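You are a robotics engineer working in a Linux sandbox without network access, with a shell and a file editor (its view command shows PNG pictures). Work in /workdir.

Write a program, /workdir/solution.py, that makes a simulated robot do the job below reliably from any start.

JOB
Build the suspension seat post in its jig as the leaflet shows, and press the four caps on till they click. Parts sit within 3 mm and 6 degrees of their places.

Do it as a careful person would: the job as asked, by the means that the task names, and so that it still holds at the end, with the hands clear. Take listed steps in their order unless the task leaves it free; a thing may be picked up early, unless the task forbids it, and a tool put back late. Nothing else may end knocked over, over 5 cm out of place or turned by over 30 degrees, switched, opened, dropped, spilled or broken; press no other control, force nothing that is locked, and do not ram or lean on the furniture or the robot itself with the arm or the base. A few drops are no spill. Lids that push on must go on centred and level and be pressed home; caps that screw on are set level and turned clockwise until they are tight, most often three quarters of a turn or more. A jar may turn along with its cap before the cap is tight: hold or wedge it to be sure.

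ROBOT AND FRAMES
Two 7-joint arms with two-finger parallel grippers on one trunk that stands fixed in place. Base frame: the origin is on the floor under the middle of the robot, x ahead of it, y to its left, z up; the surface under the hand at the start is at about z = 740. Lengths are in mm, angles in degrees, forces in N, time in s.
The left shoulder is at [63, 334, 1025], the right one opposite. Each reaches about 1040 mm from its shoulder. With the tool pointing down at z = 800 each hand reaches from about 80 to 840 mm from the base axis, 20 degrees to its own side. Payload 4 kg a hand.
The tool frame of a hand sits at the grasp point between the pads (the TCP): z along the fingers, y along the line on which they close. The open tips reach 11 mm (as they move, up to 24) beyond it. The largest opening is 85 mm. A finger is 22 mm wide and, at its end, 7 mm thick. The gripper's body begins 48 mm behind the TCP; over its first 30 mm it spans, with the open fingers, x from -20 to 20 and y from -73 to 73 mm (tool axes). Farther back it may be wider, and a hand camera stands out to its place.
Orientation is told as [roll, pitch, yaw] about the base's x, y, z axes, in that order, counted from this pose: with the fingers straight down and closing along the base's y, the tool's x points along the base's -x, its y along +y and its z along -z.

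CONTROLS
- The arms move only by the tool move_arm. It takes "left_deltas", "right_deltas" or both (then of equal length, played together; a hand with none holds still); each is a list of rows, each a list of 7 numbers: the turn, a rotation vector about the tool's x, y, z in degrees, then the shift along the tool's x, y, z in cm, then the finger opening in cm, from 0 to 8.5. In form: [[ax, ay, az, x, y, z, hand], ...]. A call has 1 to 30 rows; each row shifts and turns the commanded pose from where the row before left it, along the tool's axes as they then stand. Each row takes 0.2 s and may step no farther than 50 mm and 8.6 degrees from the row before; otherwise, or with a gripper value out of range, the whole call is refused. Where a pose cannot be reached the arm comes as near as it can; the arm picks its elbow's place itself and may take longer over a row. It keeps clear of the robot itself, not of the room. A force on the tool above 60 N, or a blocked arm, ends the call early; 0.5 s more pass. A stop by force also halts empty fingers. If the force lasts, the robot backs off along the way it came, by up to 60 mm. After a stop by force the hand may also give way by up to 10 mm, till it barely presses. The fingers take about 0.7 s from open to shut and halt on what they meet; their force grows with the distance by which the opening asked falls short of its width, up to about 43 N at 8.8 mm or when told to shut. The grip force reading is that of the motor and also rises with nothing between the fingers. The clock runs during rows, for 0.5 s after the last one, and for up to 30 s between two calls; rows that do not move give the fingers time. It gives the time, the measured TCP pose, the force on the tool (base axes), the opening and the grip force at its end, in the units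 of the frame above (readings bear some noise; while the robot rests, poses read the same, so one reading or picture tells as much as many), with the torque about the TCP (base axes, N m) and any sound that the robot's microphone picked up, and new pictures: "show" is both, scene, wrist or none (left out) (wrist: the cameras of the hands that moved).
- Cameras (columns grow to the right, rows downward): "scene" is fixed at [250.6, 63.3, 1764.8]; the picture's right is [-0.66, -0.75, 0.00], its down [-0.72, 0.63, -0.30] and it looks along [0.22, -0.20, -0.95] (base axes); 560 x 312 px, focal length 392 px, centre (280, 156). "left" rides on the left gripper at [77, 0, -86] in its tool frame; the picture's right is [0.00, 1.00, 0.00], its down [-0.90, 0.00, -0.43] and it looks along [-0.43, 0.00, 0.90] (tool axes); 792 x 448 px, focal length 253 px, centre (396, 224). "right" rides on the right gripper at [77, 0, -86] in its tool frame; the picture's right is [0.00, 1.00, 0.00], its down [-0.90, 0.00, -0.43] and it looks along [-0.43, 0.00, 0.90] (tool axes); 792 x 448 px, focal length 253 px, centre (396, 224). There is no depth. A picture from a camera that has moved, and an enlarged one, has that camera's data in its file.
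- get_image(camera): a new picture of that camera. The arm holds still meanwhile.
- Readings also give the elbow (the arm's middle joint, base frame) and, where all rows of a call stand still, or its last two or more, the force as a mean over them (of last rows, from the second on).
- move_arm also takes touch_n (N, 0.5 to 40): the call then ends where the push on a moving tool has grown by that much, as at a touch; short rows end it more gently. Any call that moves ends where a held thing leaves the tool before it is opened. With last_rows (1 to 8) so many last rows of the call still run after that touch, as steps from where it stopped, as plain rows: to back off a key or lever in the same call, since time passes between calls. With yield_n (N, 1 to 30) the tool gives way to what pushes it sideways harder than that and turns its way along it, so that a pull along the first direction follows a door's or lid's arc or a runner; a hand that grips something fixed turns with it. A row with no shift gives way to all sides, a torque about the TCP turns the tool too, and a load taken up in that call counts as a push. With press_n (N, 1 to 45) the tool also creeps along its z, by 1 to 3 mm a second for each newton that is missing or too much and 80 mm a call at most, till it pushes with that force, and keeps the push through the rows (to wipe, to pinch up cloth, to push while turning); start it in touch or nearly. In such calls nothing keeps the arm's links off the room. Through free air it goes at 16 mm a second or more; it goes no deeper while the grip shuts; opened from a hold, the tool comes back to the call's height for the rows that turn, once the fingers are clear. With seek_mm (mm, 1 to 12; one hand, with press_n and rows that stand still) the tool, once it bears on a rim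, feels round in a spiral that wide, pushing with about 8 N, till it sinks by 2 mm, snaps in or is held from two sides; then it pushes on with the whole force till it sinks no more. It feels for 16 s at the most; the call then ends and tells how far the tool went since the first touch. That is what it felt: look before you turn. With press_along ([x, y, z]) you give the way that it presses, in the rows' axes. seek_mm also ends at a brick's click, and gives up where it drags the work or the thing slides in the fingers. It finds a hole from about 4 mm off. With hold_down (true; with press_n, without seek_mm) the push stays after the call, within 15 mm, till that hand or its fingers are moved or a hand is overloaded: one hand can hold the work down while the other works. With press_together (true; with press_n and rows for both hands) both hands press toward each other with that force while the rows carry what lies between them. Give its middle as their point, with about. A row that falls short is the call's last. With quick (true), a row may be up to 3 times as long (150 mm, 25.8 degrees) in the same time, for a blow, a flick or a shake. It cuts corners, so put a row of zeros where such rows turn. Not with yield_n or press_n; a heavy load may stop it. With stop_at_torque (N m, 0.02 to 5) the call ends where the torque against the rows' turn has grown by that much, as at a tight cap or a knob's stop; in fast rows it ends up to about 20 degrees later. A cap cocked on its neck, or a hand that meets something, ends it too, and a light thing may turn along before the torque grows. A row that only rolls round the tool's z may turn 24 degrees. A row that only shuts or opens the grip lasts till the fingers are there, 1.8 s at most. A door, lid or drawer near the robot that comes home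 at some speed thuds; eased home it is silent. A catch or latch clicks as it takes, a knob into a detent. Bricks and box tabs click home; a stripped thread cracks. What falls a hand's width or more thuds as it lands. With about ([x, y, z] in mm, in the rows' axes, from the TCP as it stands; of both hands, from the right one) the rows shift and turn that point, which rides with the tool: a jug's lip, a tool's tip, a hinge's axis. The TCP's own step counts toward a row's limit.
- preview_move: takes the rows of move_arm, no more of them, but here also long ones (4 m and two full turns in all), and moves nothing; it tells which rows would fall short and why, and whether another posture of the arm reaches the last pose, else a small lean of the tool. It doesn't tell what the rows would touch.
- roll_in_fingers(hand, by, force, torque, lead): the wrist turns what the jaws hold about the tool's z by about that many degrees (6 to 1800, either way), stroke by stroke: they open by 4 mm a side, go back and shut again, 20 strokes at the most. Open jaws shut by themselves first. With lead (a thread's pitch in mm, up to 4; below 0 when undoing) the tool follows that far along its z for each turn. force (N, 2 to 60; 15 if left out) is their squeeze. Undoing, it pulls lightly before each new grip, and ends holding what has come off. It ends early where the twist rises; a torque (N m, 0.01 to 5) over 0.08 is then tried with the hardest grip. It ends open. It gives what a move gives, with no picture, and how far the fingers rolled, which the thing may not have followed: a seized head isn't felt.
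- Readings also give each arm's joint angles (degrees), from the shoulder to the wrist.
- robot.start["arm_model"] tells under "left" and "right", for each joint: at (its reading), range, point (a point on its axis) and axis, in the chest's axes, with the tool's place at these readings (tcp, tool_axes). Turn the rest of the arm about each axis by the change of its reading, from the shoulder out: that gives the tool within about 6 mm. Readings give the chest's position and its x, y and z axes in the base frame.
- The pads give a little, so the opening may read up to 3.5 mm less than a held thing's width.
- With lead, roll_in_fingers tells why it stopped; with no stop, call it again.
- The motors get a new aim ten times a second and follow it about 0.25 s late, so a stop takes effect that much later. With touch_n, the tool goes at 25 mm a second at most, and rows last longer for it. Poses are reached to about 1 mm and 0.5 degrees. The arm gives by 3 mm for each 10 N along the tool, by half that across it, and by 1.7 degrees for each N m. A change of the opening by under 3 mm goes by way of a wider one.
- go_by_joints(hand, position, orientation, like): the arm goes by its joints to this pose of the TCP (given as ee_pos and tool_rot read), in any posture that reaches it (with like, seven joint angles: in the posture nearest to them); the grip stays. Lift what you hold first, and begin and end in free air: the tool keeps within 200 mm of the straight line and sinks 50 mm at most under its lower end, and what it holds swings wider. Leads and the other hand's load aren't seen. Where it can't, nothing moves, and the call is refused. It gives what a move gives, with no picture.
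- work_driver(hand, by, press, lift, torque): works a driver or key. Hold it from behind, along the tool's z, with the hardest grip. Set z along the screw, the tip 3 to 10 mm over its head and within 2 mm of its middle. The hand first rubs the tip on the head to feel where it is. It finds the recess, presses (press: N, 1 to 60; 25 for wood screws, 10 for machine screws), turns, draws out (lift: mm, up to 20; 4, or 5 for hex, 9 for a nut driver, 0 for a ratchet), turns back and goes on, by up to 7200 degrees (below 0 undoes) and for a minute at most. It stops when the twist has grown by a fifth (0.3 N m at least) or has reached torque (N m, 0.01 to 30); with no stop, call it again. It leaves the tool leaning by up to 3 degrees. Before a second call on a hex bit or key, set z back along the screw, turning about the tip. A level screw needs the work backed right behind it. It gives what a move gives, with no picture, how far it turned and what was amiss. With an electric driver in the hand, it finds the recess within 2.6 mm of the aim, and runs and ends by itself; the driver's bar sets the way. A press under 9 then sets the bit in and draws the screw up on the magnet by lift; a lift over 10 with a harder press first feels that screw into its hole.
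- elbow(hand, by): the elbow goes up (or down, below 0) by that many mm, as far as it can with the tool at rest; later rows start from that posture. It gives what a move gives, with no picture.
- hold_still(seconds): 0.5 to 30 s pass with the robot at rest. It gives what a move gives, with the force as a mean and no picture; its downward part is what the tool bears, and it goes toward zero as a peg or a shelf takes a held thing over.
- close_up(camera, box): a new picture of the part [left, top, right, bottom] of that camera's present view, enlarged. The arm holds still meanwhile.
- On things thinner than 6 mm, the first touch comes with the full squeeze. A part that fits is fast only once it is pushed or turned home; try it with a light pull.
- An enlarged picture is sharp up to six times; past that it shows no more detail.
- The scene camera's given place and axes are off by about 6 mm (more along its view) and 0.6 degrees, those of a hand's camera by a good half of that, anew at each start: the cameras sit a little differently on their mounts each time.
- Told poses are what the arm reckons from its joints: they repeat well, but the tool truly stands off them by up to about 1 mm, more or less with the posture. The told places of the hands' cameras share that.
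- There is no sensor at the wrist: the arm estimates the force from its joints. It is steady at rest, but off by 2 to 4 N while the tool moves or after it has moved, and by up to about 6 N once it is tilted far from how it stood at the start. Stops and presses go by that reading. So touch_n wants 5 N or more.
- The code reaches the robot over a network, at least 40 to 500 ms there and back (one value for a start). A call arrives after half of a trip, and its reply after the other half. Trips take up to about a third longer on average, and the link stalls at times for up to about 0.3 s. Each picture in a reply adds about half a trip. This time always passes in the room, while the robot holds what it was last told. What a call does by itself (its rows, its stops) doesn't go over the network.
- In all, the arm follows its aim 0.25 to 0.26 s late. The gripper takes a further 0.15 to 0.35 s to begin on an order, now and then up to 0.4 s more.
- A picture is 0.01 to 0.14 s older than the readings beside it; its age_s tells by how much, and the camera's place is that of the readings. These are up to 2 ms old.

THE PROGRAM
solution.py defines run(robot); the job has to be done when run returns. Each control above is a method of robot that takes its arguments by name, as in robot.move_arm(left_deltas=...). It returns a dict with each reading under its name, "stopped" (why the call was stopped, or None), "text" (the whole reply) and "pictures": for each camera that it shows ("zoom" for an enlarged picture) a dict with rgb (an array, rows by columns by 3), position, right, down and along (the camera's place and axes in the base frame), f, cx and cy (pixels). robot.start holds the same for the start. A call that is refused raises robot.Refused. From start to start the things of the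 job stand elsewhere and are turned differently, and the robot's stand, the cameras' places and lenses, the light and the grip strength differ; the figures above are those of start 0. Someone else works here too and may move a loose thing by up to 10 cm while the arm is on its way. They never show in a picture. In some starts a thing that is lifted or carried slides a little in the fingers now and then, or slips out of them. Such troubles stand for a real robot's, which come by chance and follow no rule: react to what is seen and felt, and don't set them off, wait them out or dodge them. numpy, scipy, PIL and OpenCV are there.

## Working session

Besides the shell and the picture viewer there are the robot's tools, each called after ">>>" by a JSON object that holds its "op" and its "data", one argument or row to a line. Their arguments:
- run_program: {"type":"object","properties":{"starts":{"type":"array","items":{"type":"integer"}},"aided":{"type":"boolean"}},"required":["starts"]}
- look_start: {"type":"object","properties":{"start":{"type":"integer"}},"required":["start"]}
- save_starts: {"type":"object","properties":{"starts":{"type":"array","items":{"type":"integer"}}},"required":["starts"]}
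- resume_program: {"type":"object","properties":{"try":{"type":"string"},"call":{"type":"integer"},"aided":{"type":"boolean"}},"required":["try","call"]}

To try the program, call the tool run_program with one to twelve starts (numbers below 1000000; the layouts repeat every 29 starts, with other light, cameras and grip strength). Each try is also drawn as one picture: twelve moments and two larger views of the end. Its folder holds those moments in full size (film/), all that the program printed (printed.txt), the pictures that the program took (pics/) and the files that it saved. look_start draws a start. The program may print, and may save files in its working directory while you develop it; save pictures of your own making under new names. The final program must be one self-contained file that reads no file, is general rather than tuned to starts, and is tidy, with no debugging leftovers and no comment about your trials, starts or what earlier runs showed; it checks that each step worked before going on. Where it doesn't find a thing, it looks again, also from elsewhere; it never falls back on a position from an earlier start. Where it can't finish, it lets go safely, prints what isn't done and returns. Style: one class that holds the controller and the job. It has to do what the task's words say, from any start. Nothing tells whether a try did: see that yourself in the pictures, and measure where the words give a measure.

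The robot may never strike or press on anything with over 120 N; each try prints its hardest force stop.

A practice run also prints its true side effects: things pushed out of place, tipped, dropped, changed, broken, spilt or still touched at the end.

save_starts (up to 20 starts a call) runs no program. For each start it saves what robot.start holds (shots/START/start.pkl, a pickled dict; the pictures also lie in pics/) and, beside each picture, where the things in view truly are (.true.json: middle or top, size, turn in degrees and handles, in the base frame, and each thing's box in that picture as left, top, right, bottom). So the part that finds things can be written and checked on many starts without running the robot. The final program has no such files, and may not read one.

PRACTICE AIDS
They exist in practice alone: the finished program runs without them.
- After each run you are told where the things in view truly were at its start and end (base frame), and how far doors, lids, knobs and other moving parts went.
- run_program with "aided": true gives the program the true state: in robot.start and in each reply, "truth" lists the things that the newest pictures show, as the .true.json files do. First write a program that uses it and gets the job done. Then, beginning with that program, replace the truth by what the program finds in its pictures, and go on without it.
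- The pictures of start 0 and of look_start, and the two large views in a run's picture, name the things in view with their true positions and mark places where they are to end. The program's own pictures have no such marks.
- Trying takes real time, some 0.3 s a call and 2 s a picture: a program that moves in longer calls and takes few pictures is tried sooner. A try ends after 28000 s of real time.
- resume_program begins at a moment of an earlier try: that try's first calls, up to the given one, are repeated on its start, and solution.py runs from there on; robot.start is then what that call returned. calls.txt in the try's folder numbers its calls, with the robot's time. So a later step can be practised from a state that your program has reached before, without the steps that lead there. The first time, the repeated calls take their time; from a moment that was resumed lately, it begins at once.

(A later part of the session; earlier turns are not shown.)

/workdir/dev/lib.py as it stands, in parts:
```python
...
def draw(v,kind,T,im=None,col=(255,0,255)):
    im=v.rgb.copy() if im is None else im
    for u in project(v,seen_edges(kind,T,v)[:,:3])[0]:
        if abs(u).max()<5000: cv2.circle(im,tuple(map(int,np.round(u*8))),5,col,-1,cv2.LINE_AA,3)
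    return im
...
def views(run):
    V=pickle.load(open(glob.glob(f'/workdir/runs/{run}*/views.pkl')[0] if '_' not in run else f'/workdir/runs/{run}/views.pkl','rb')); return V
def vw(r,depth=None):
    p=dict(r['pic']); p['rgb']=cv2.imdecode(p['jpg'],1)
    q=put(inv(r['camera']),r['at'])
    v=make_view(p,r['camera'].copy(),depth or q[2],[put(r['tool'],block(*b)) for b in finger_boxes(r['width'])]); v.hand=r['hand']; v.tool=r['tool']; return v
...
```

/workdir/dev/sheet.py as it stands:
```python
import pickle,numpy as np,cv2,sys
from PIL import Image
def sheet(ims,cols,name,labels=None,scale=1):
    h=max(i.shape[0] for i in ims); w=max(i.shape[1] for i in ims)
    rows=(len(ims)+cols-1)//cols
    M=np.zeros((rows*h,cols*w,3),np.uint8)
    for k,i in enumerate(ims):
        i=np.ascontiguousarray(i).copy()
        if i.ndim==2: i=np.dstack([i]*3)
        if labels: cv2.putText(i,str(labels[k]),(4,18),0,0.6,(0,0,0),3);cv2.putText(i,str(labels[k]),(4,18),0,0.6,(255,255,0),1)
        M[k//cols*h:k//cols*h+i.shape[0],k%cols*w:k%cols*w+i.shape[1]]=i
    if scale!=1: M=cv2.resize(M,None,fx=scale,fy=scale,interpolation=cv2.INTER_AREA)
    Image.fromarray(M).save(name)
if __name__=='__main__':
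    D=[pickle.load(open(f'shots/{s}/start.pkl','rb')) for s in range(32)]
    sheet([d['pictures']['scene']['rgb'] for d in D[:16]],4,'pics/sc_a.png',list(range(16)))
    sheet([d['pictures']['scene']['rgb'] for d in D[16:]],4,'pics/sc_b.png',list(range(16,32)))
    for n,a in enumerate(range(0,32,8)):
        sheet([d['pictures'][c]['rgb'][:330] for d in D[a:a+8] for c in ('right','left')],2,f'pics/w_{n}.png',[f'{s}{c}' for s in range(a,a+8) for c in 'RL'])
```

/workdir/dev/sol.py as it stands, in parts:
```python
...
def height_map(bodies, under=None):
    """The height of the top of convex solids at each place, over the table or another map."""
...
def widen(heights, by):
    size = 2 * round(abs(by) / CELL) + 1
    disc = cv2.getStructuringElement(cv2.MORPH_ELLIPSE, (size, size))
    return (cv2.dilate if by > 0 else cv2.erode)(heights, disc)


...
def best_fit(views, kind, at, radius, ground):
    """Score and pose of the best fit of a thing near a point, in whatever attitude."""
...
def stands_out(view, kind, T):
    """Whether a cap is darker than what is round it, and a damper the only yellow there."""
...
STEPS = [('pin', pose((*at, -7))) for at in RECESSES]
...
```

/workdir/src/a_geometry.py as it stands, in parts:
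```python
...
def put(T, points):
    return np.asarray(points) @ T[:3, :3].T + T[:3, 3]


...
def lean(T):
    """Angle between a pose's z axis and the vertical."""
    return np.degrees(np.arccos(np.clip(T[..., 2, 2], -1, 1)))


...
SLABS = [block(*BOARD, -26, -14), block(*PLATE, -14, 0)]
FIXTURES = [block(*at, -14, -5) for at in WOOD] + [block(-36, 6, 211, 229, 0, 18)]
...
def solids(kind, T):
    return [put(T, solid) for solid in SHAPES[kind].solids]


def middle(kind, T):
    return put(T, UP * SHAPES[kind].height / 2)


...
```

>>> {"op": "run_program", "data": {
  "starts": [1,4,8,9,12,23,25,27],
  "aided": true
}}

```text
start 1: the program ran to its end; ended at 625 s after 275 calls; force stops 0; side effects: none; picture: runs/013_start1/film.png
truly, at the start (base frame, mm): pivot pin middle [348.0, -132.0, 777.0], turned 67.0 degrees; red link middle [435.0, -125.0, 763.0], turned -90.0 degrees; pivot pin middle [487.0, 57.0, 777.0], turned -176.0 degrees; red link middle [480.0, -125.0, 763.0], turned -90.0 degrees; pivot pin middle [295.0, -129.0, 777.0], turned 81.0 degrees; red link middle [525.0, -125.0, 763.0], turned -90.0 degrees; pivot pin middle [363.0, -211.0, 777.0], turned -121.0 degrees; red link middle [570.0, -125.0, 763.0], turned -90.0 degrees; seat post middle [530.0, 225.0, 773.0], turned -90.0 degrees; saddle cradle middle [530.0, 10.0, 773.0], turned 90.0 degrees; rubber damper middle [541.0, 498.0, 752.0], turned 134.0 degrees; pin cap middle [406.0, 450.0, 758.0], turned 108.0 degrees; pin cap middle [293.0, 114.0, 758.0], turned -24.0 degrees; pin cap middle [319.0, 508.0, 746.0], turned -140.0 degrees; pin cap middle [586.0, 406.0, 758.0], turned 25.0 degrees; post jig middle [380.0, 168.0, 768.0], turned -90.0 degrees
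truly, at the end (base frame, mm): pivot pin middle [390.0, 110.0, 784.0], turned 98.0 degrees; red link middle [357.0, 78.0, 769.0], turned -65.0 degrees; pivot pin middle [371.0, 46.0, 784.0], turned 170.0 degrees; red link middle [405.0, 78.0, 769.0], turned -65.0 degrees; red link middle [404.0, 79.0, 799.0], turned -65.0 degrees; pivot pin middle [341.0, 110.0, 784.0], turned -108.0 degrees; red link middle [356.0, 78.0, 799.0], turned -65.0 degrees; seat post middle [366.0, 225.0, 784.0], turned -90.0 degrees; saddle cradle middle [395.0, 40.0, 784.0], turned 91.0 degrees; rubber damper middle [380.0, 78.0, 783.0], turned -16.0 degrees; pin cap middle [390.0, 110.0, 808.0], turned 49.0 degrees; pin cap middle [419.0, 46.0, 808.0], turned -71.0 degrees; pin cap middle [341.0, 110.0, 808.0], turned 155.0 degrees; pin cap middle [371.0, 46.0, 808.0], turned -16.0 degrees
The seat post is built and its four caps are on.

start 4: the program ran to its end; ended at 673 s after 350 calls; force stops 0; side effects: none; picture: runs/013_start4/film.png
truly, at the start (base frame, mm): pivot pin middle [234.0, 153.0, 745.0], turned -145.0 degrees; red link middle [435.0, -225.0, 763.0], turned -90.0 degrees; pivot pin middle [495.0, -150.0, 777.0], turned -49.0 degrees; red link middle [480.0, -225.0, 763.0], turned -90.0 degrees; pivot pin middle [622.0, -192.0, 765.0], turned 95.0 degrees; red link middle [525.0, -225.0, 763.0], turned -90.0 degrees; pivot pin middle [318.0, -265.0, 777.0], turned -35.0 degrees; red link middle [570.0, -225.0, 763.0], turned -90.0 degrees; seat post middle [530.0, 125.0, 773.0], turned -90.0 degrees; saddle cradle middle [530.0, -90.0, 773.0], turned 90.0 degrees; rubber damper middle [501.0, 375.0, 758.0], turned -51.0 degrees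; pin cap middle [302.0, 410.0, 749.0], turned 19.0 degrees; pin cap middle [296.0, 280.0, 758.0], turned -153.0 degrees; pin cap middle [446.0, 377.0, 746.0], turned 130.0 degrees; pin cap middle [435.0, 317.0, 758.0], turned -7.0 degrees; post jig middle [380.0, 68.0, 768.0], turned -90.0 degrees
truly, at the end (base frame, mm): pivot pin middle [371.0, -54.0, 784.0], turned -58.0 degrees; red link middle [356.0, -22.0, 769.0], turned -65.0 degrees; pivot pin middle [342.0, 10.0, 784.0], turned -50.0 degrees; red link middle [404.0, -22.0, 769.0], turned -65.0 degrees; pivot pin middle [419.0, -54.0, 784.0], turned 125.0 degrees; red link middle [404.0, -23.0, 799.0], turned -65.0 degrees; pivot pin middle [389.0, 10.0, 784.0], turned -21.0 degrees; red link middle [356.0, -22.0, 799.0], turned -65.0 degrees; seat post middle [366.0, 126.0, 784.0], turned -90.0 degrees; saddle cradle middle [396.0, -61.0, 784.0], turned 89.0 degrees; rubber damper middle [381.0, -22.0, 783.0], turned 126.0 degrees; pin cap middle [511.0, 267.0, 758.0], turned 17.0 degrees; pin cap middle [371.0, -54.0, 808.0], turned 174.0 degrees; pin cap middle [389.0, 10.0, 808.0], turned 82.0 degrees; pin cap middle [342.0, 10.0, 808.0], turned 7.0 degrees; yellow cloth middle [676.0, 482.0, 758.0], its own corners [[560.0, 444.0, 741.0], [651.0, 477.0, 741.0], [794.0, 576.0, 741.0], [687.0, 436.0, 795.0]], 21% lying open
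Step 15: the fingers did not close on the cap.
, in f
    try: r=g(self,*a,**k)
           ~^^^^^^^^^^^^^
  File "solution.py", line 1395, in advance
    part, plan = self.choose(step)
                 ~~~~~~~~~~~^^^^^^
  File "solution.py", line 1481, in f
    try: r=g(self,*a,**k)
           ~^^^^^^^^^^^^^
  File "solution.py", line 1241, in choose
    if not self.inspect(part, self.plan(part, step)):
           ~~~~~~~~~~~~^^^^^^^^^^^^^^^^^^^^^^^^^^^^^
  File "solution.py", line 1481, in f
    try: r=g(self,*a,**k)
           ~^^^^^^^^^^^^^
  File "solution.py", line 1229, in inspect
    self.hints += [at] * (part.score > .5)
                  ~~~~~^~~~~~~~~~~~~~~~~~~
TypeError: can't multiply sequence by non-int of type 'numpy.bool'

start 8: the program ran to its end; ended at 739 s after 360 calls; force stops 0; side effects: none; picture: runs/013_start8/film.png
truly, at the start (base frame, mm): pivot pin middle [316.0, -369.0, 777.0], turned -115.0 degrees; red link middle [385.0, -325.0, 763.0], turned -90.0 degrees; pivot pin middle [521.0, -253.0, 777.0], turned -73.0 degrees; red link middle [430.0, -325.0, 763.0], turned -90.0 degrees; pivot pin middle [231.0, -307.0, 777.0], turned -121.0 degrees; red link middle [475.0, -325.0, 763.0], turned -90.0 degrees; pivot pin middle [598.0, -193.0, 747.0], turned -84.0 degrees; red link middle [520.0, -325.0, 763.0], turned -90.0 degrees; seat post middle [480.0, 25.0, 773.0], turned -90.0 degrees; saddle cradle middle [480.0, -190.0, 773.0], turned 90.0 degrees; rubber damper middle [307.0, 188.0, 764.0], turned -153.0 degrees; pin cap middle [246.0, -66.0, 758.0], turned -108.0 degrees; pin cap middle [416.0, 12.0, 758.0], turned 131.0 degrees; pin cap middle [534.0, 206.0, 758.0], turned -90.0 degrees; pin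 cap middle [521.0, 299.0, 746.0], turned -95.0 degrees; post leaflet middle [721.0, -86.0, 873.0], turned -90.0 degrees
truly, at the end (base frame, mm): red link middle [355.0, -122.0, 769.0], turned -65.0 degrees; pivot pin middle [321.0, -154.0, 784.0], turned -73.0 degrees; red link middle [306.0, -123.0, 769.0], turned -65.0 degrees; red link middle [306.0, -123.0, 799.0], turned -65.0 degrees; pivot pin middle [369.0, -154.0, 784.0], turned 174.0 degrees; red link middle [354.0, -123.0, 799.0], turned -66.0 degrees; seat post middle [316.0, 26.0, 784.0], turned -90.0 degrees; saddle cradle middle [345.0, -162.0, 784.0], turned 90.0 degrees; rubber damper middle [330.0, -123.0, 783.0], turned -169.0 degrees; pin cap middle [321.0, -154.0, 808.0], turned -107.0 degrees; pin cap middle [291.0, -90.0, 808.0], turned 101.0 degrees; pin cap middle [339.0, -90.0, 808.0], turned -60.0 degrees; pin cap middle [369.0, -154.0, 808.0], turned -12.0 degrees
Step 10: the link slipped out of the fingers.
The seat post is built and its four caps are on.

start 9: the program ran to its end; ended at 557 s after 290 calls; force stops 0; side effects: none; picture: runs/013_start9/film.png
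truly, at the start (base frame, mm): pivot pin middle [357.0, -233.0, 777.0], turned -82.0 degrees; red link middle [435.0, -225.0, 763.0], turned -90.0 degrees; pivot pin middle [596.0, -261.0, 761.0], turned 117.0 degrees; red link middle [480.0, -225.0, 763.0], turned -90.0 degrees; pivot pin middle [352.0, -304.0, 777.0], turned 138.0 degrees; red link middle [525.0, -225.0, 763.0], turned -90.0 degrees; pivot pin middle [297.0, -282.0, 777.0], turned 73.0 degrees; red link middle [570.0, -225.0, 763.0], turned -92.0 degrees; seat post middle [530.0, 125.0, 773.0], turned -90.0 degrees; saddle cradle middle [530.0, -90.0, 773.0], turned 90.0 degrees; rubber damper middle [576.0, 309.0, 764.0], turned -176.0 degrees; pin cap middle [287.0, 351.0, 758.0], turned -170.0 degrees; pin cap middle [287.0, 20.0, 758.0], turned -52.0 degrees; pin cap middle [638.0, 162.0, 746.0], turned -95.0 degrees; pin cap middle [463.0, 344.0, 758.0], turned 84.0 degrees; post jig middle [380.0, 68.0, 768.0], turned -90.0 degrees
truly, at the end (base frame, mm): pivot pin middle [390.0, 10.0, 784.0], turned -68.0 degrees; red link middle [356.0, -23.0, 769.0], turned -65.0 degrees; pivot pin middle [420.0, -54.0, 784.0], turned -166.0 degrees; red link middle [404.0, -22.0, 769.0], turned -65.0 degrees; pivot pin middle [342.0, 10.0, 784.0], turned -179.0 degrees; red link middle [357.0, -23.0, 799.0], turned -64.0 degrees; pivot pin middle [372.0, -54.0, 784.0], turned 88.0 degrees; red link middle [405.0, -22.0, 799.0], turned -64.0 degrees; seat post middle [366.0, 125.0, 784.0], turned -90.0 degrees; saddle cradle middle [396.0, -61.0, 784.0], turned 91.0 degrees; rubber damper middle [381.0, -22.0, 783.0], turned 64.0 degrees; pin cap middle [420.0, -54.0, 808.0], turned 161.0 degrees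; pin cap middle [372.0, -54.0, 808.0], turned -110.0 degrees; pin cap middle [342.0, 10.0, 808.0], turned -109.0 degrees; pin cap middle [390.0, 10.0, 808.0], turned 37.0 degrees
Step 8: the cradle slipped out of the fingers.
The seat post is built and its four caps are on.

start 12: the program ran to its end; ended at 581 s after 277 calls; force stops 0; side effects: none; picture: runs/013_start12/film.png
truly, at the start (base frame, mm): pivot pin middle [238.0, -103.0, 777.0], turned -160.0 degrees; red link middle [385.0, -275.0, 763.0], turned -90.0 degrees; pivot pin middle [404.0, -361.0, 777.0], turned 30.0 degrees; red link middle [430.0, -275.0, 763.0], turned -90.0 degrees; pivot pin middle [537.0, -196.0, 777.0], turned 124.0 degrees; red link middle [475.0, -275.0, 763.0], turned -90.0 degrees; pivot pin middle [529.0, -373.0, 777.0], turned 162.0 degrees; red link middle [520.0, -275.0, 763.0], turned -90.0 degrees; seat post middle [480.0, 75.0, 773.0], turned -90.0 degrees; saddle cradle middle [480.0, -140.0, 773.0], turned 90.0 degrees; rubber damper middle [330.0, 321.0, 759.0], turned 176.0 degrees; pin cap middle [544.0, 246.0, 758.0], turned -25.0 degrees; pin cap middle [200.0, 16.0, 746.0], turned -56.0 degrees; pin cap middle [563.0, 170.0, 746.0], turned -102.0 degrees; pin cap middle [322.0, 385.0, 746.0], turned 74.0 degrees; post jig middle [330.0, 18.0, 768.0], turned -90.0 degrees
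truly, at the end (base frame, mm): pivot pin middle [339.0, -40.0, 784.0], turned -145.0 degrees; red link middle [306.0, -72.0, 769.0], turned -65.0 degrees; pivot pin middle [291.0, -40.0, 784.0], turned 83.0 degrees; red link middle [306.0, -72.0, 799.0], turned -65.0 degrees; pivot pin middle [369.0, -104.0, 784.0], turned 140.0 degrees; red link middle [354.0, -72.0, 799.0], turned -65.0 degrees; pivot pin middle [321.0, -104.0, 784.0], turned -153.0 degrees; red link middle [354.0, -72.0, 769.0], turned -64.0 degrees; seat post middle [316.0, 76.0, 784.0], turned -90.0 degrees; saddle cradle middle [346.0, -111.0, 784.0], turned 90.0 degrees; rubber damper middle [329.0, -72.0, 783.0], turned -6.0 degrees; pin cap middle [544.0, 246.0, 758.0], turned -25.0 degrees; pin cap middle [200.0, 16.0, 746.0], turned -56.0 degrees; pin cap middle [617.0, 111.0, 746.0], turned -103.0 degrees; pin cap middle [291.0, -40.0, 808.0], turned -17.0 degrees; post leaflet middle [733.0, 25.0, 873.0], turned -103.0 degrees
Step 10: the fingers did not close on the link.
Step 10: the fingers met something above the link.
Step 12: the fingers did not close on the cap.
, in f
    try: r=g(self,*a,**k)
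           ~^^^^^^^^^^^^^
  File "solution.py", line 1395, in advance
    part, plan = self.choose(step)
                 ~~~~~~~~~~~^^^^^^
  File "solution.py", line 1481, in f
    try: r=g(self,*a,**k)
           ~^^^^^^^^^^^^^
  File "solution.py", line 1241, in choose
    if not self.inspect(part, self.plan(part, step)):
           ~~~~~~~~~~~~^^^^^^^^^^^^^^^^^^^^^^^^^^^^^
  File "solution.py", line 1481, in f
    try: r=g(self,*a,**k)
           ~^^^^^^^^^^^^^
  File "solution.py", line 1229, in inspect
    self.hints += [at] * (part.score > .5)
                  ~~~~~^~~~~~~~~~~~~~~~~~~
TypeError: can't multiply sequence by non-int of type 'numpy.bool'

start 23: the program ran to its end; ended at 476 s after 211 calls; force stops 0; side effects: none; picture: runs/013_start23/film.png
truly, at the start (base frame, mm): pivot pin middle [546.0, -167.0, 777.0], turned -95.0 degrees; red link middle [385.0, -275.0, 763.0], turned -90.0 degrees; pivot pin middle [246.0, -301.0, 777.0], turned -57.0 degrees; red link middle [430.0, -275.0, 763.0], turned -90.0 degrees; pivot pin middle [579.0, -256.0, 765.0], turned 27.0 degrees; red link middle [475.0, -275.0, 763.0], turned -90.0 degrees; pivot pin middle [547.0, -75.0, 777.0], turned 97.0 degrees; red link middle [520.0, -275.0, 763.0], turned -90.0 degrees; seat post middle [525.0, 154.0, 766.0], turned 86.0 degrees; saddle cradle middle [480.0, -140.0, 773.0], turned 90.0 degrees; rubber damper middle [285.0, 335.0, 752.0], turned 117.0 degrees; pin cap middle [239.0, 125.0, 758.0], turned 133.0 degrees; pin cap middle [384.0, 332.0, 746.0], turned 144.0 degrees; pin cap middle [325.0, 211.0, 758.0], turned -97.0 degrees; pin cap middle [455.0, 133.0, 758.0], turned 25.0 degrees; post leaflet middle [727.0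, -2.0, 873.0], turned -97.0 degrees
truly, at the end (base frame, mm): pivot pin middle [369.0, -104.0, 784.0], turned -110.0 degrees; red link middle [306.0, -72.0, 769.0], turned -65.0 degrees; red link middle [306.0, -72.0, 799.0], turned -65.0 degrees; pivot pin middle [321.0, -104.0, 784.0], turned -33.0 degrees; red link middle [354.0, -73.0, 799.0], turned -65.0 degrees; pivot pin middle [291.0, -40.0, 784.0], turned 81.0 degrees; red link middle [354.0, -73.0, 769.0], turned -65.0 degrees; seat post middle [316.0, 76.0, 784.0], turned -90.0 degrees; saddle cradle middle [345.0, -111.0, 784.0], turned 91.0 degrees; pin cap middle [239.0, 125.0, 758.0], turned 133.0 degrees; pin cap middle [384.0, 332.0, 746.0], turned 144.0 degrees; pin cap middle [325.0, 211.0, 758.0], turned -97.0 degrees; pin cap middle [455.0, 133.0, 758.0], turned 25.0 degrees; post jig middle [330.0, 18.0, 768.0], turned -90.0 degrees; post work board middle [390.0, -50.0, 750.0], turned -90.0 degrees; yellow cloth middle [626.0, 432.0, 758.0], its own corners [[510.0, 394.0, 741.0], [601.0, 427.0, 741.0], [744.0, 527.0, 741.0], [636.0, 386.0, 795.0]], 21% lying open
, in f
    try: r=g(self,*a,**k)
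           ~^^^^^^^^^^^^^
  File "solution.py", line 1395, in advance
    part, plan = self.choose(step)
                 ~~~~~~~~~~~^^^^^^
  File "solution.py", line 1481, in f
    try: r=g(self,*a,**k)
           ~^^^^^^^^^^^^^
  File "solution.py", line 1241, in choose
    if not self.inspect(part, self.plan(part, step)):
           ~~~~~~~~~~~~^^^^^^^^^^^^^^^^^^^^^^^^^^^^^
  File "solution.py", line 1481, in f
    try: r=g(self,*a,**k)
           ~^^^^^^^^^^^^^
  File "solution.py", line 1229, in inspect
    self.hints += [at] * (part.score > .5)
                  ~~~~~^~~~~~~~~~~~~~~~~~~
TypeError: can't multiply sequence by non-int of type 'numpy.bool'

start 25: the program ran to its end; ended at 576 s after 265 calls; force stops 0; side effects: none; picture: runs/013_start25/film.png
truly, at the start (base frame, mm): pivot pin middle [576.0, -138.0, 777.0], turned -102.0 degrees; red link middle [435.0, -225.0, 763.0], turned -90.0 degrees; pivot pin middle [355.0, -255.0, 777.0], turned -118.0 degrees; red link middle [480.0, -225.0, 763.0], turned -90.0 degrees; pivot pin middle [642.0, -22.0, 747.0], turned 85.0 degrees; red link middle [525.0, -225.0, 763.0], turned -90.0 degrees; pivot pin middle [253.0, -106.0, 747.0], turned -74.0 degrees; red link middle [570.0, -225.0, 763.0], turned -90.0 degrees; seat post middle [530.0, 125.0, 773.0], turned -90.0 degrees; saddle cradle middle [530.0, -90.0, 773.0], turned 90.0 degrees; rubber damper middle [471.0, 399.0, 752.0], turned 107.0 degrees; pin cap middle [638.0, 226.0, 746.0], turned -68.0 degrees; pin cap middle [536.0, 370.0, 746.0], turned -97.0 degrees; pin cap middle [318.0, 257.0, 758.0], turned 28.0 degrees; pin cap middle [321.0, 327.0, 758.0], turned -45.0 degrees; post jig middle [380.0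, 68.0, 768.0], turned -90.0 degrees
truly, at the end (base frame, mm): pivot pin middle [371.0, -54.0, 784.0], turned -116.0 degrees; red link middle [357.0, -22.0, 769.0], turned -65.0 degrees; red link middle [404.0, -22.0, 769.0], turned -65.0 degrees; pivot pin middle [341.0, 10.0, 784.0], turned 93.0 degrees; red link middle [404.0, -22.0, 799.0], turned -65.0 degrees; red link middle [356.0, -22.0, 799.0], turned -65.0 degrees; seat post middle [365.0, 125.0, 784.0], turned -90.0 degrees; saddle cradle middle [396.0, -61.0, 784.0], turned 90.0 degrees; rubber damper middle [380.0, -22.0, 783.0], turned -43.0 degrees; pin cap middle [638.0, 226.0, 746.0], turned -68.0 degrees; pin cap middle [536.0, 370.0, 746.0], turned -97.0 degrees; pin cap middle [318.0, 257.0, 758.0], turned 28.0 degrees; pin cap middle [321.0, 327.0, 758.0], turned -45.0 degrees; yellow cloth middle [676.0, 482.0, 758.0], its own corners [[560.0, 444.0, 741.0], [651.0, 477.0, 741.0], [794.0, 577.0, 741.0], [686.0, 436.0, 795.0]], 21% lying open; post jig middle [380.0, 68.0, 768.0], turned -90.0 degrees; post leaflet middle [771.0, 103.0, 873.0], turned -80.0 degrees
, in f
    try: r=g(self,*a,**k)
           ~^^^^^^^^^^^^^
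  File "solution.py", line 1395, in advance
    part, plan = self.choose(step)
                 ~~~~~~~~~~~^^^^^^
  File "solution.py", line 1481, in f
    try: r=g(self,*a,**k)
           ~^^^^^^^^^^^^^
  File "solution.py", line 1241, in choose
    if not self.inspect(part, self.plan(part, step)):
           ~~~~~~~~~~~~^^^^^^^^^^^^^^^^^^^^^^^^^^^^^
  File "solution.py", line 1481, in f
    try: r=g(self,*a,**k)
           ~^^^^^^^^^^^^^
  File "solution.py", line 1229, in inspect
    self.hints += [at] * (part.score > .5)
                  ~~~~~^~~~~~~~~~~~~~~~~~~
TypeError: can't multiply sequence by non-int of type 'numpy.bool'

start 27: the program ran to its end; ended at 679 s after 337 calls; force stops 0; side effects: none; picture: runs/013_start27/film.png
truly, at the start (base frame, mm): pivot pin middle [574.0, -39.0, 777.0], turned 175.0 degrees; red link middle [435.0, -225.0, 763.0], turned -90.0 degrees; pivot pin middle [315.0, -155.0, 777.0], turned 127.0 degrees; red link middle [480.0, -225.0, 763.0], turned -90.0 degrees; pivot pin middle [376.0, -248.0, 777.0], turned 68.0 degrees; red link middle [525.0, -225.0, 763.0], turned -90.0 degrees; pivot pin middle [648.0, -272.0, 765.0], turned 10.0 degrees; red link middle [570.0, -225.0, 763.0], turned -90.0 degrees; seat post middle [530.0, 125.0, 773.0], turned -90.0 degrees; saddle cradle middle [530.0, -90.0, 773.0], turned 90.0 degrees; rubber damper middle [323.0, 284.0, 764.0], turned 157.0 degrees; pin cap middle [526.0, 350.0, 758.0], turned -147.0 degrees; pin cap middle [373.0, 426.0, 746.0], turned 118.0 degrees; pin cap middle [366.0, 344.0, 758.0], turned 155.0 degrees; pin cap middle [636.0, 288.0, 746.0], turned -18.0 degrees; post jig middle [380.0, 68.0, 768.0], turned -90.0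 degrees
truly, at the end (base frame, mm): pivot pin middle [372.0, -54.0, 784.0], turned 160.0 degrees; red link middle [404.0, -22.0, 769.0], turned -64.0 degrees; pivot pin middle [420.0, -54.0, 784.0], turned 143.0 degrees; red link middle [357.0, -22.0, 799.0], turned -65.0 degrees; pivot pin middle [341.0, 10.0, 784.0], turned 82.0 degrees; red link middle [404.0, -22.0, 799.0], turned -65.0 degrees; pivot pin middle [389.0, 10.0, 784.0], turned 55.0 degrees; red link middle [356.0, -22.0, 769.0], turned -65.0 degrees; seat post middle [366.0, 125.0, 784.0], turned -90.0 degrees; saddle cradle middle [396.0, -61.0, 784.0], turned 91.0 degrees; rubber damper middle [381.0, -22.0, 783.0], turned 113.0 degrees; pin cap middle [420.0, -54.0, 808.0], turned 30.0 degrees; pin cap middle [389.0, 10.0, 808.0], turned 70.0 degrees; pin cap middle [341.0, 10.0, 808.0], turned 107.0 degrees; pin cap middle [372.0, -54.0, 808.0], turned -62.0 degrees
Step 10: the link slipped out of the fingers.
Step 15: the cap slipped out of the fingers.
The seat post is built and its four caps are on.
```

```bash
cd /workdir && python - <<'EOF'
def sub(f,a,b):
    s=open(f).read(); assert s.count(a)==1,(f,a,s.count(a)); open(f,'w').write(s.replace(a,b))
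sub('src/e_job.py',"""        self.hints += [at] * (part.score > .5)
""","""        if part.score > .5:
            self.hints.append(at)
""")
EOF
cat > dev/tr.sh <<'EOF'
# troubles in a run's log: sh tr.sh RUN before after
grep -v "^stock\|^ *File\|^ *\^\|^ *~\|^Traceback\|try: r=g\|  plan \|^cal" /workdir/runs/$1/log.txt | grep -B${2:-3} -A${3:-3} "!!\|REFUTED\|NOT" | grep -v '!! \(advance\|reach\|insert\)' | sed 's/stopped in row [0-9]* ([a-z]* hand): //; s/  */ /g' | cut -c1-200
EOF
for s in 4 12 23 25; do echo "== $s"; sh dev/tr.sh 013_start$s 3 2; done
```

```text
== 4
 set_down 638.2 None
 inspect cap pic 77 0.93 [554. 308. 752.] [102.2 -0. 0. ] ERR [ 1. -0. -0.2] tilt 0/0
 mv 664.2 {'touch_n': 8} [553.6, 308.1, 778.0] F [-1.0, 2.6, -0.4] w 30.4 
 !! take 666.7 the fingers did not close on the cap
 try: _B(_R(robot)).run()
 self.build()
== 12
DONE step 8 damper 395.3 pic 47 0.73 ERR [-0.1 -0.2 -0.2] tilt 0/0 cpu 70
 inspect link pic 48 0.84 [ 428.4 -275.1 761.8] [-0.1 -0. 0.1] ERR [-1.6 -0.1 0.8] tilt 0/0
 mv 402.8 {'touch_n': 8} [428.3, -275.0, 786.9] F [3.3, -0.4, 1.1] w 33.3 
 !! take 405.7 the fingers did not close on the link
 inspect link pic 49 0.76 [ 441.4 -276.5 761.1] [-0.2 -0. -0. ] ERR [-0.6 0.5 0.1] tilt 0/0
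 inspect link pic 50 0.84 [ 442.2 -276.5 761.1] [ 0.1 -0. -0.1] ERR [0.2 0.5 0.1] tilt 0/0
 mv 435.0 {'touch_n': 8} [442.8, -276.8, 788.6] F [1.8, 0.3, 2.2] w 33.3 the force on the tool changed 
 !! take 435.0 the fingers met something above the link
 search_near 440.9 None
 inspect link pic 53 0.79 [ 442.1 -276.5 761.3] [ 0.2 -0. -0.1] ERR [0.1 0.5 0.3] tilt 0/0
--
DONE step 10 link 512.5 pic 65 0.68 ERR [-0.1 0.1 -1. ] tilt 0/0 cpu 79
 inspect cap pic 67 0.85 [563.7 169.7 742.5] [46.8 -0. 0. ] ERR [ 0.7 -0.3 2.3] tilt 0/0
 mv 532.0 {'touch_n': 8} [569.4, 169.5, 769.8] F [0.0, -0.3, 1.5] w 31.4 
 !! take 534.8 the fingers did not close on the cap
 inspect cap pic 68 0.95 [322.4 384.8 739.9] [-141.3 -0. 0. ] ERR [ 0.4 -0.2 -0.3] tilt 0/0
 mv 550.6 {'touch_n': 8} [320.1, 381.3, 765.8] F [-0.9, 0.0, 2.1] w 30.7 
== 23
== 25
```

```bash
cd /workdir && for s in 8 9 27; do echo "== $s"; sh dev/tr.sh 013_start$s 2 5; done; echo; grep -h "  held" runs/013_*/log.txt | python -c "
import sys,re,numpy as np
for l in sys.stdin:
    e=re.findall(r'ERR \[([^\]]*)\]',l)
    if len(e)<2: continue
    a,b=[np.array(x.split(),float) for x in e]
    if np.linalg.norm(b)>2.6 or np.linalg.norm(a[:2])>1.7: print(' '.join(l.split()))
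"; grep -h "  held" runs/013_*/log.txt | wc -l
```

```text
== 8
 took 439.5 19.6 [-0.6 0. 24.2] [-90. -0. 180.]
 mv 441.9 {} [444.1, -212.0, 850.7] F [0.5, -0.6, -0.5] w 0.0 the held thing left the tool; 
 search_near 447.1 None
 inspect link pic 53 0.81 [ 474.5 -324.9 760.9] [-179.9 -0. -0. ] ERR [-0.5 0.1 -0.1] tilt 0/0
 mv 459.2 {'touch_n': 8} [474.4, -325.0, 785.2] F [0.5, 1.4, 0.6] w 32.9 
 took 460.7 19.6 [-0.1 0. 24.2] [ 90. -0. 180.]
 held link pic 54 0.72 shift [ 0. -0.3 -0.1] turn [-0. -0.2 0.2] ERR [-0.5 -0.4 -0.4] tilt 0/0 prior ERR [-0.8 -0.5 -0.5] tilt 0/0
== 9
 took 282.5 38.8 [-17.8 -7.5 33.9] [180. -0. 180.]
 mv 284.6 {} [443.6, -71.5, 859.7] F [-1.1, 0.4, -1.6] w 0.0 the held thing left the tool; 
NOT step 7 cradle 289.1 pic 41 0.06 ERR [-156.1 26.2 10. ] tilt 0/0 cpu 58
 search_near 295.0 None
 inspect cradle pic 44 0.95 [549.3 -78.6 761.1] [-167.2 -0. -0. ] ERR [-0.2 1.1 0.1] tilt 0/0
 mv 307.0 {'touch_n': 8} [568.5, -82.2, 793.9] F [0.0, -0.2, -1.6] w 52.1 
 took 308.2 38.8 [-17.8 -7.5 32.9] [180. -0. 180.]
 held cradle pic 45 0.94 shift [-0.5 -0.2 -0.1] turn [-0. -0.2 -0. ] ERR [-0.6 0.6 -0.2] tilt 0/0 prior ERR [-0.1 0.4 -0.3] tilt 0/0
== 27
 took 395.0 19.6 [-0.4 0. 25.1] [-90. -0. 180.]
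 mv 396.5 {} [472.0, -208.7, 851.8] F [-0.8, 1.2, 1.4] w 0.0 the held thing left the tool; 
 search_near 415.5 None
 inspect link pic 48 0.84 [ 479.1 -217.5 761.5] [ 0.1 -0. -0.1] ERR [0.1 0.5 0.5] tilt 0/0
 mv 426.7 {'touch_n': 8} [479.2, -217.8, 786.1] F [0.4, -1.3, 0.8] w 32.8 
 took 427.9 19.6 [ 0.3 0. 24.8] [ 90. -0. 180.]
 held link pic 49 0.72 shift [0.5 0.2 0. ] turn [0. 0. 0.2] ERR [0.3 1.2 0.1] tilt 0/0 prior ERR [0.3 0.7 0.1] tilt 0/0
--
 took 569.0 18.0 [ 0.7 0. 26.5] [180. -0. 180.]
 mv 572.5 {} [503.4, 97.2, 853.1] F [-0.8, -1.1, 0.2] w 0.0 the held thing left the tool; 
 search_near 580.3 None
 inspect cap pic 69 0.77 [578.3 271.2 764.4] [165.1 0. 180. ] ERR [ 0.3 0.2 -0.4] tilt 180/180
 mv 601.8 {'touch_n': 8} [575.1, 282.2, 778.7] F [-0.1, 0.3, 1.1] w 30.8 
 took 603.2 18.0 [-0.9 0. 18.3] [ 0. 36. 0.]
 held cap pic 70 0.74 shift [-1.4 -0.1 -0. ] turn [ 0. 0. -0.] ERR [ 0.4 0.9 -1.6] tilt 90/90 prior ERR [ 0.5 1.7 -0.5] tilt 90/90

held pin pic 27 0.49 shift [-7.8 0. 9.2] turn [ 0.3 -1.4 0. ] ERR [ 1.5 -0.3 2.6] tilt 2/0 prior ERR [ 9.3 -0.4 11.8] tilt 0/0
held pin pic 28 0.62 shift [ 0.1 0.1 -0. ] turn [-0. 0. -0.] ERR [ 1.1 -0.4 2.6] tilt 0/2 prior ERR [ 1. -0.3 2.6] tilt 0/2
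held cap pic 52 0.74 shift [ 0.5 0.1 -5.7] turn [-0. 0. 0.] ERR [ 0.1 -0.7 1.3] tilt 0/2 prior ERR [-0.7 0.8 -4.1] tilt 0/2
held pin pic 18 0.51 shift [0.2 0.1 0.6] turn [ 0.3 -1.1 0. ] ERR [ 0.4 -1.3 2.4] tilt 1/0 prior ERR [ 0.3 -1.1 3. ] tilt 0/0
held pin pic 22 0.47 shift [-0.2 0.2 0. ] turn [-0. -0. -0.] ERR [-0.5 -0.8 2.5] tilt 0/0 prior ERR [-0.4 -1. 2.5] tilt 0/0
held pin pic 29 0.46 shift [-0.9 0.4 -0. ] turn [ 0. -0. 0.] ERR [-1.5 1. 0.2] tilt 0/0 prior ERR [-1.3 -0. 0.2] tilt 0/0
held pin pic 36 0.43 shift [1.2 0.4 1.9] turn [0.3 7.3 0.3] ERR [-1.9 -1.4 1.7] tilt 8/1 prior ERR [-0.4 0.3 1.8] tilt 0/1
held link pic 44 0.73 shift [-0.4 0.5 -0. ] turn [ 0. -0.1 0.2] ERR [-1.7 0.2 -0.8] tilt 0/0 prior ERR [-1.1 0. -0.8] tilt 0/0
held post pic 47 0.86 shift [-0.3 0.5 -0. ] turn [-0. 0.1 -0.1] ERR [-1.7 0.2 -0.5] tilt 0/0 prior ERR [-1. -0.1 -0.4] tilt 0/0
held cradle pic 50 0.87 shift [ 0.3 0.4 -0.1] turn [ 0. -0.3 0. ] ERR [-2. 0.1 -1. ] tilt 0/0 prior ERR [-2.3 0.5 -1.1] tilt 0/0
held pin pic 27 0.26 shift [-0.8 -0. -0. ] turn [-0. -0. -0.] ERR [-1.1 -1.6 -2.8] tilt 96/93 prior ERR [-1.5 -0.9 -2.7] tilt 96/93
held cap pic 67 0.66 shift [-1.3 0. -0. ] turn [ 0. -0. -0.] ERR [-0.8 0.8 -2.4] tilt 0/1 prior ERR [-0.1 -0.3 -2.6] tilt 0/1
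125
```

```bash
cd /workdir && grep -l "pic 36 0.43" runs/013_*/log.txt; grep -l "pic 27 0.26" runs/013_*/log.txt;  grep -l "pic 27 0.49" runs/013_*/log.txt; grep -h -B7 -A6 "pic 36 0.43" runs/013_*/log.txt | sed 's/stopped in row [0-9]* ([a-z]* hand): //; s/  */ /g' | cut -c1-170; for s in 23 25; do grep -v "^stock" runs/013_start$s/log.txt | grep -B3 "^Traceback" | cut -c1-170; done
```

```text
runs/013_start25/log.txt
runs/013_start4/log.txt
runs/013_start1/log.txt
 mv 295.1 {'touch_n': 6} [409.8, -135.6, 778.8] F [-0.4, -0.8, 1.9] w 9.9 the force on the tool changed 
 set_down 299.2 None
 plan pin [ 437.4 -118.3 762.1] [ 30. 84. 180.] -> left cost 154 rest True pick [ 30. -42. 0.] put [60. 54. 0.]
 inspect pin pic 35 0.59 [ 437.9 -118. 761.8] [ 30.3 84. 180. ] ERR [-1.9 0.3 -0.4] tilt 96/96
 plan pin [ 437.9 -118. 761.8] [ 30.3 84. 180. ] -> left cost 154 rest True pick [ 30. -42. 0.] put [60. 54. 0.]
 mv 313.7 {'touch_n': 8} [403.9, -137.8, 778.9] F [1.2, 2.4, 1.8] w 22.7 
 took 315.3 9.9 [-17.4 0. 39. ] [180. 54. 180.]
 held pin pic 36 0.43 shift [1.2 0.4 1.9] turn [0.3 7.3 0.3] ERR [-1.9 -1.4 1.7] tilt 8/1 prior ERR [-0.4 0.3 1.8] tilt 0/1
 mv 327.3 {'touch_n': 6} [473.0, -296.4, 793.9] F [-1.0, -0.8, 3.8] w 9.9 the force on the tool changed 
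 set_down 332.5 None
 plan pin [ 461.2 -315. 752. ] [-110.5 -0. 0. ] -> left cost 19 rest False pick [115. 12. 0.] put [90. 12. 0.]
 inspect pin pic 37 0.57 [ 463.1 -310.8 752. ] [117.7 -0. 0. ] ERR [-1.9 0.2 -0.1] tilt 0/0
 plan pin [ 463.1 -310.8 752. ] [ 0. -0. 0.] -> left cost 14 rest False pick [120. 12. 0.] put [90. 12. 0.]
 mv 343.2 {'touch_n': 8} [461.7, -307.2, 800.0] F [-1.5, -0.6, 1.6] w 22.7 
     mv 459.9 {'touch_n': 7} [354.4, -72.5, 822.0] F [-1.4, 2.4, 1.3] w 19.6 stopped in row 9 (right hand): the force on the tool changed 
DONE step 10 link 463.5  pic 53 0.66 ERR [ 0.1  1.2 -1. ] tilt 0/0 cpu 58
  plan cap [324.6 211.1 752. ] [-68.2  -0.    0. ] -> right cost 95 rest False pick [-113.   -0.    0.] put [-120.   -0.    0.]
Traceback (most recent call last):
DONE step 10 link 555.2  pic 61 0.73 ERR [ 0.1  0.2 -1. ] tilt 0/0 cpu 86
  plan cap [533.6 368.  752.8] [-141.3   10.     0. ] -> left cost 44 rest False pick [39. -4.  0.] put [-0.  6.  0.]
Traceback (most recent call last):
```

```bash
cd /workdir/dev && python -c "
from lib import *
ims=[]
for run in ('013_start23','013_start25'):
    V=views(run); r=V[-1]; ground=widen(height_map([put(r['jig'][r['hand']],b) for b in SLABS+FIXTURES]+[b for st in r['built'] for b in solids(STEPS[st][0],r['jig'][r['hand']]@STEPS[st][1])]),-2)
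    vs=[vw(x) for x in V[-2:]]
    for o in ([vs[0]],[vs[1]],vs,vs[::-1]):
        s,T=best_fit(o,'cap',r['at'],18,ground); print(run,s,middle('cap',T),lean(T),[stands_out(v,'cap',T) for v in vs])
    ims+=[draw(v,'cap',T) for v in vs]
sheet(ims,2,'/tmp/s.png',scale=.7)"
```

```text
013_start23 0.3966125078069625 [328.61 217.88 779.94] 0.00872244532988309 [np.True_, np.True_]
013_start23 0.3574649103243366 [314.47 217.94 791.94] 89.99768671416113 [np.True_, np.True_]
013_start23 0.22583043297364302 [327.53 216.86 771.83] 161.71808908597052 [np.True_, np.True_]
013_start23 0.20611821539473701 [320.55 216.18 772.29] 161.843068275751 [np.True_, np.True_]
013_start25 0.7443746256209849 [532.5  367.94 752.89] 35.985537709532366 [np.True_, np.True_]
013_start25 0.3196812184450116 [535.45 363.85 758.33] 179.99804987464688 [np.True_, np.True_]
013_start25 0.5071800277822129 [532.75 368.24 751.98] 35.42869280383908 [np.True_, np.True_]
013_start25 0.4022371715697381 [535.09 368.15 748.74] 0.003128772551041419 [np.True_, np.True_]
```

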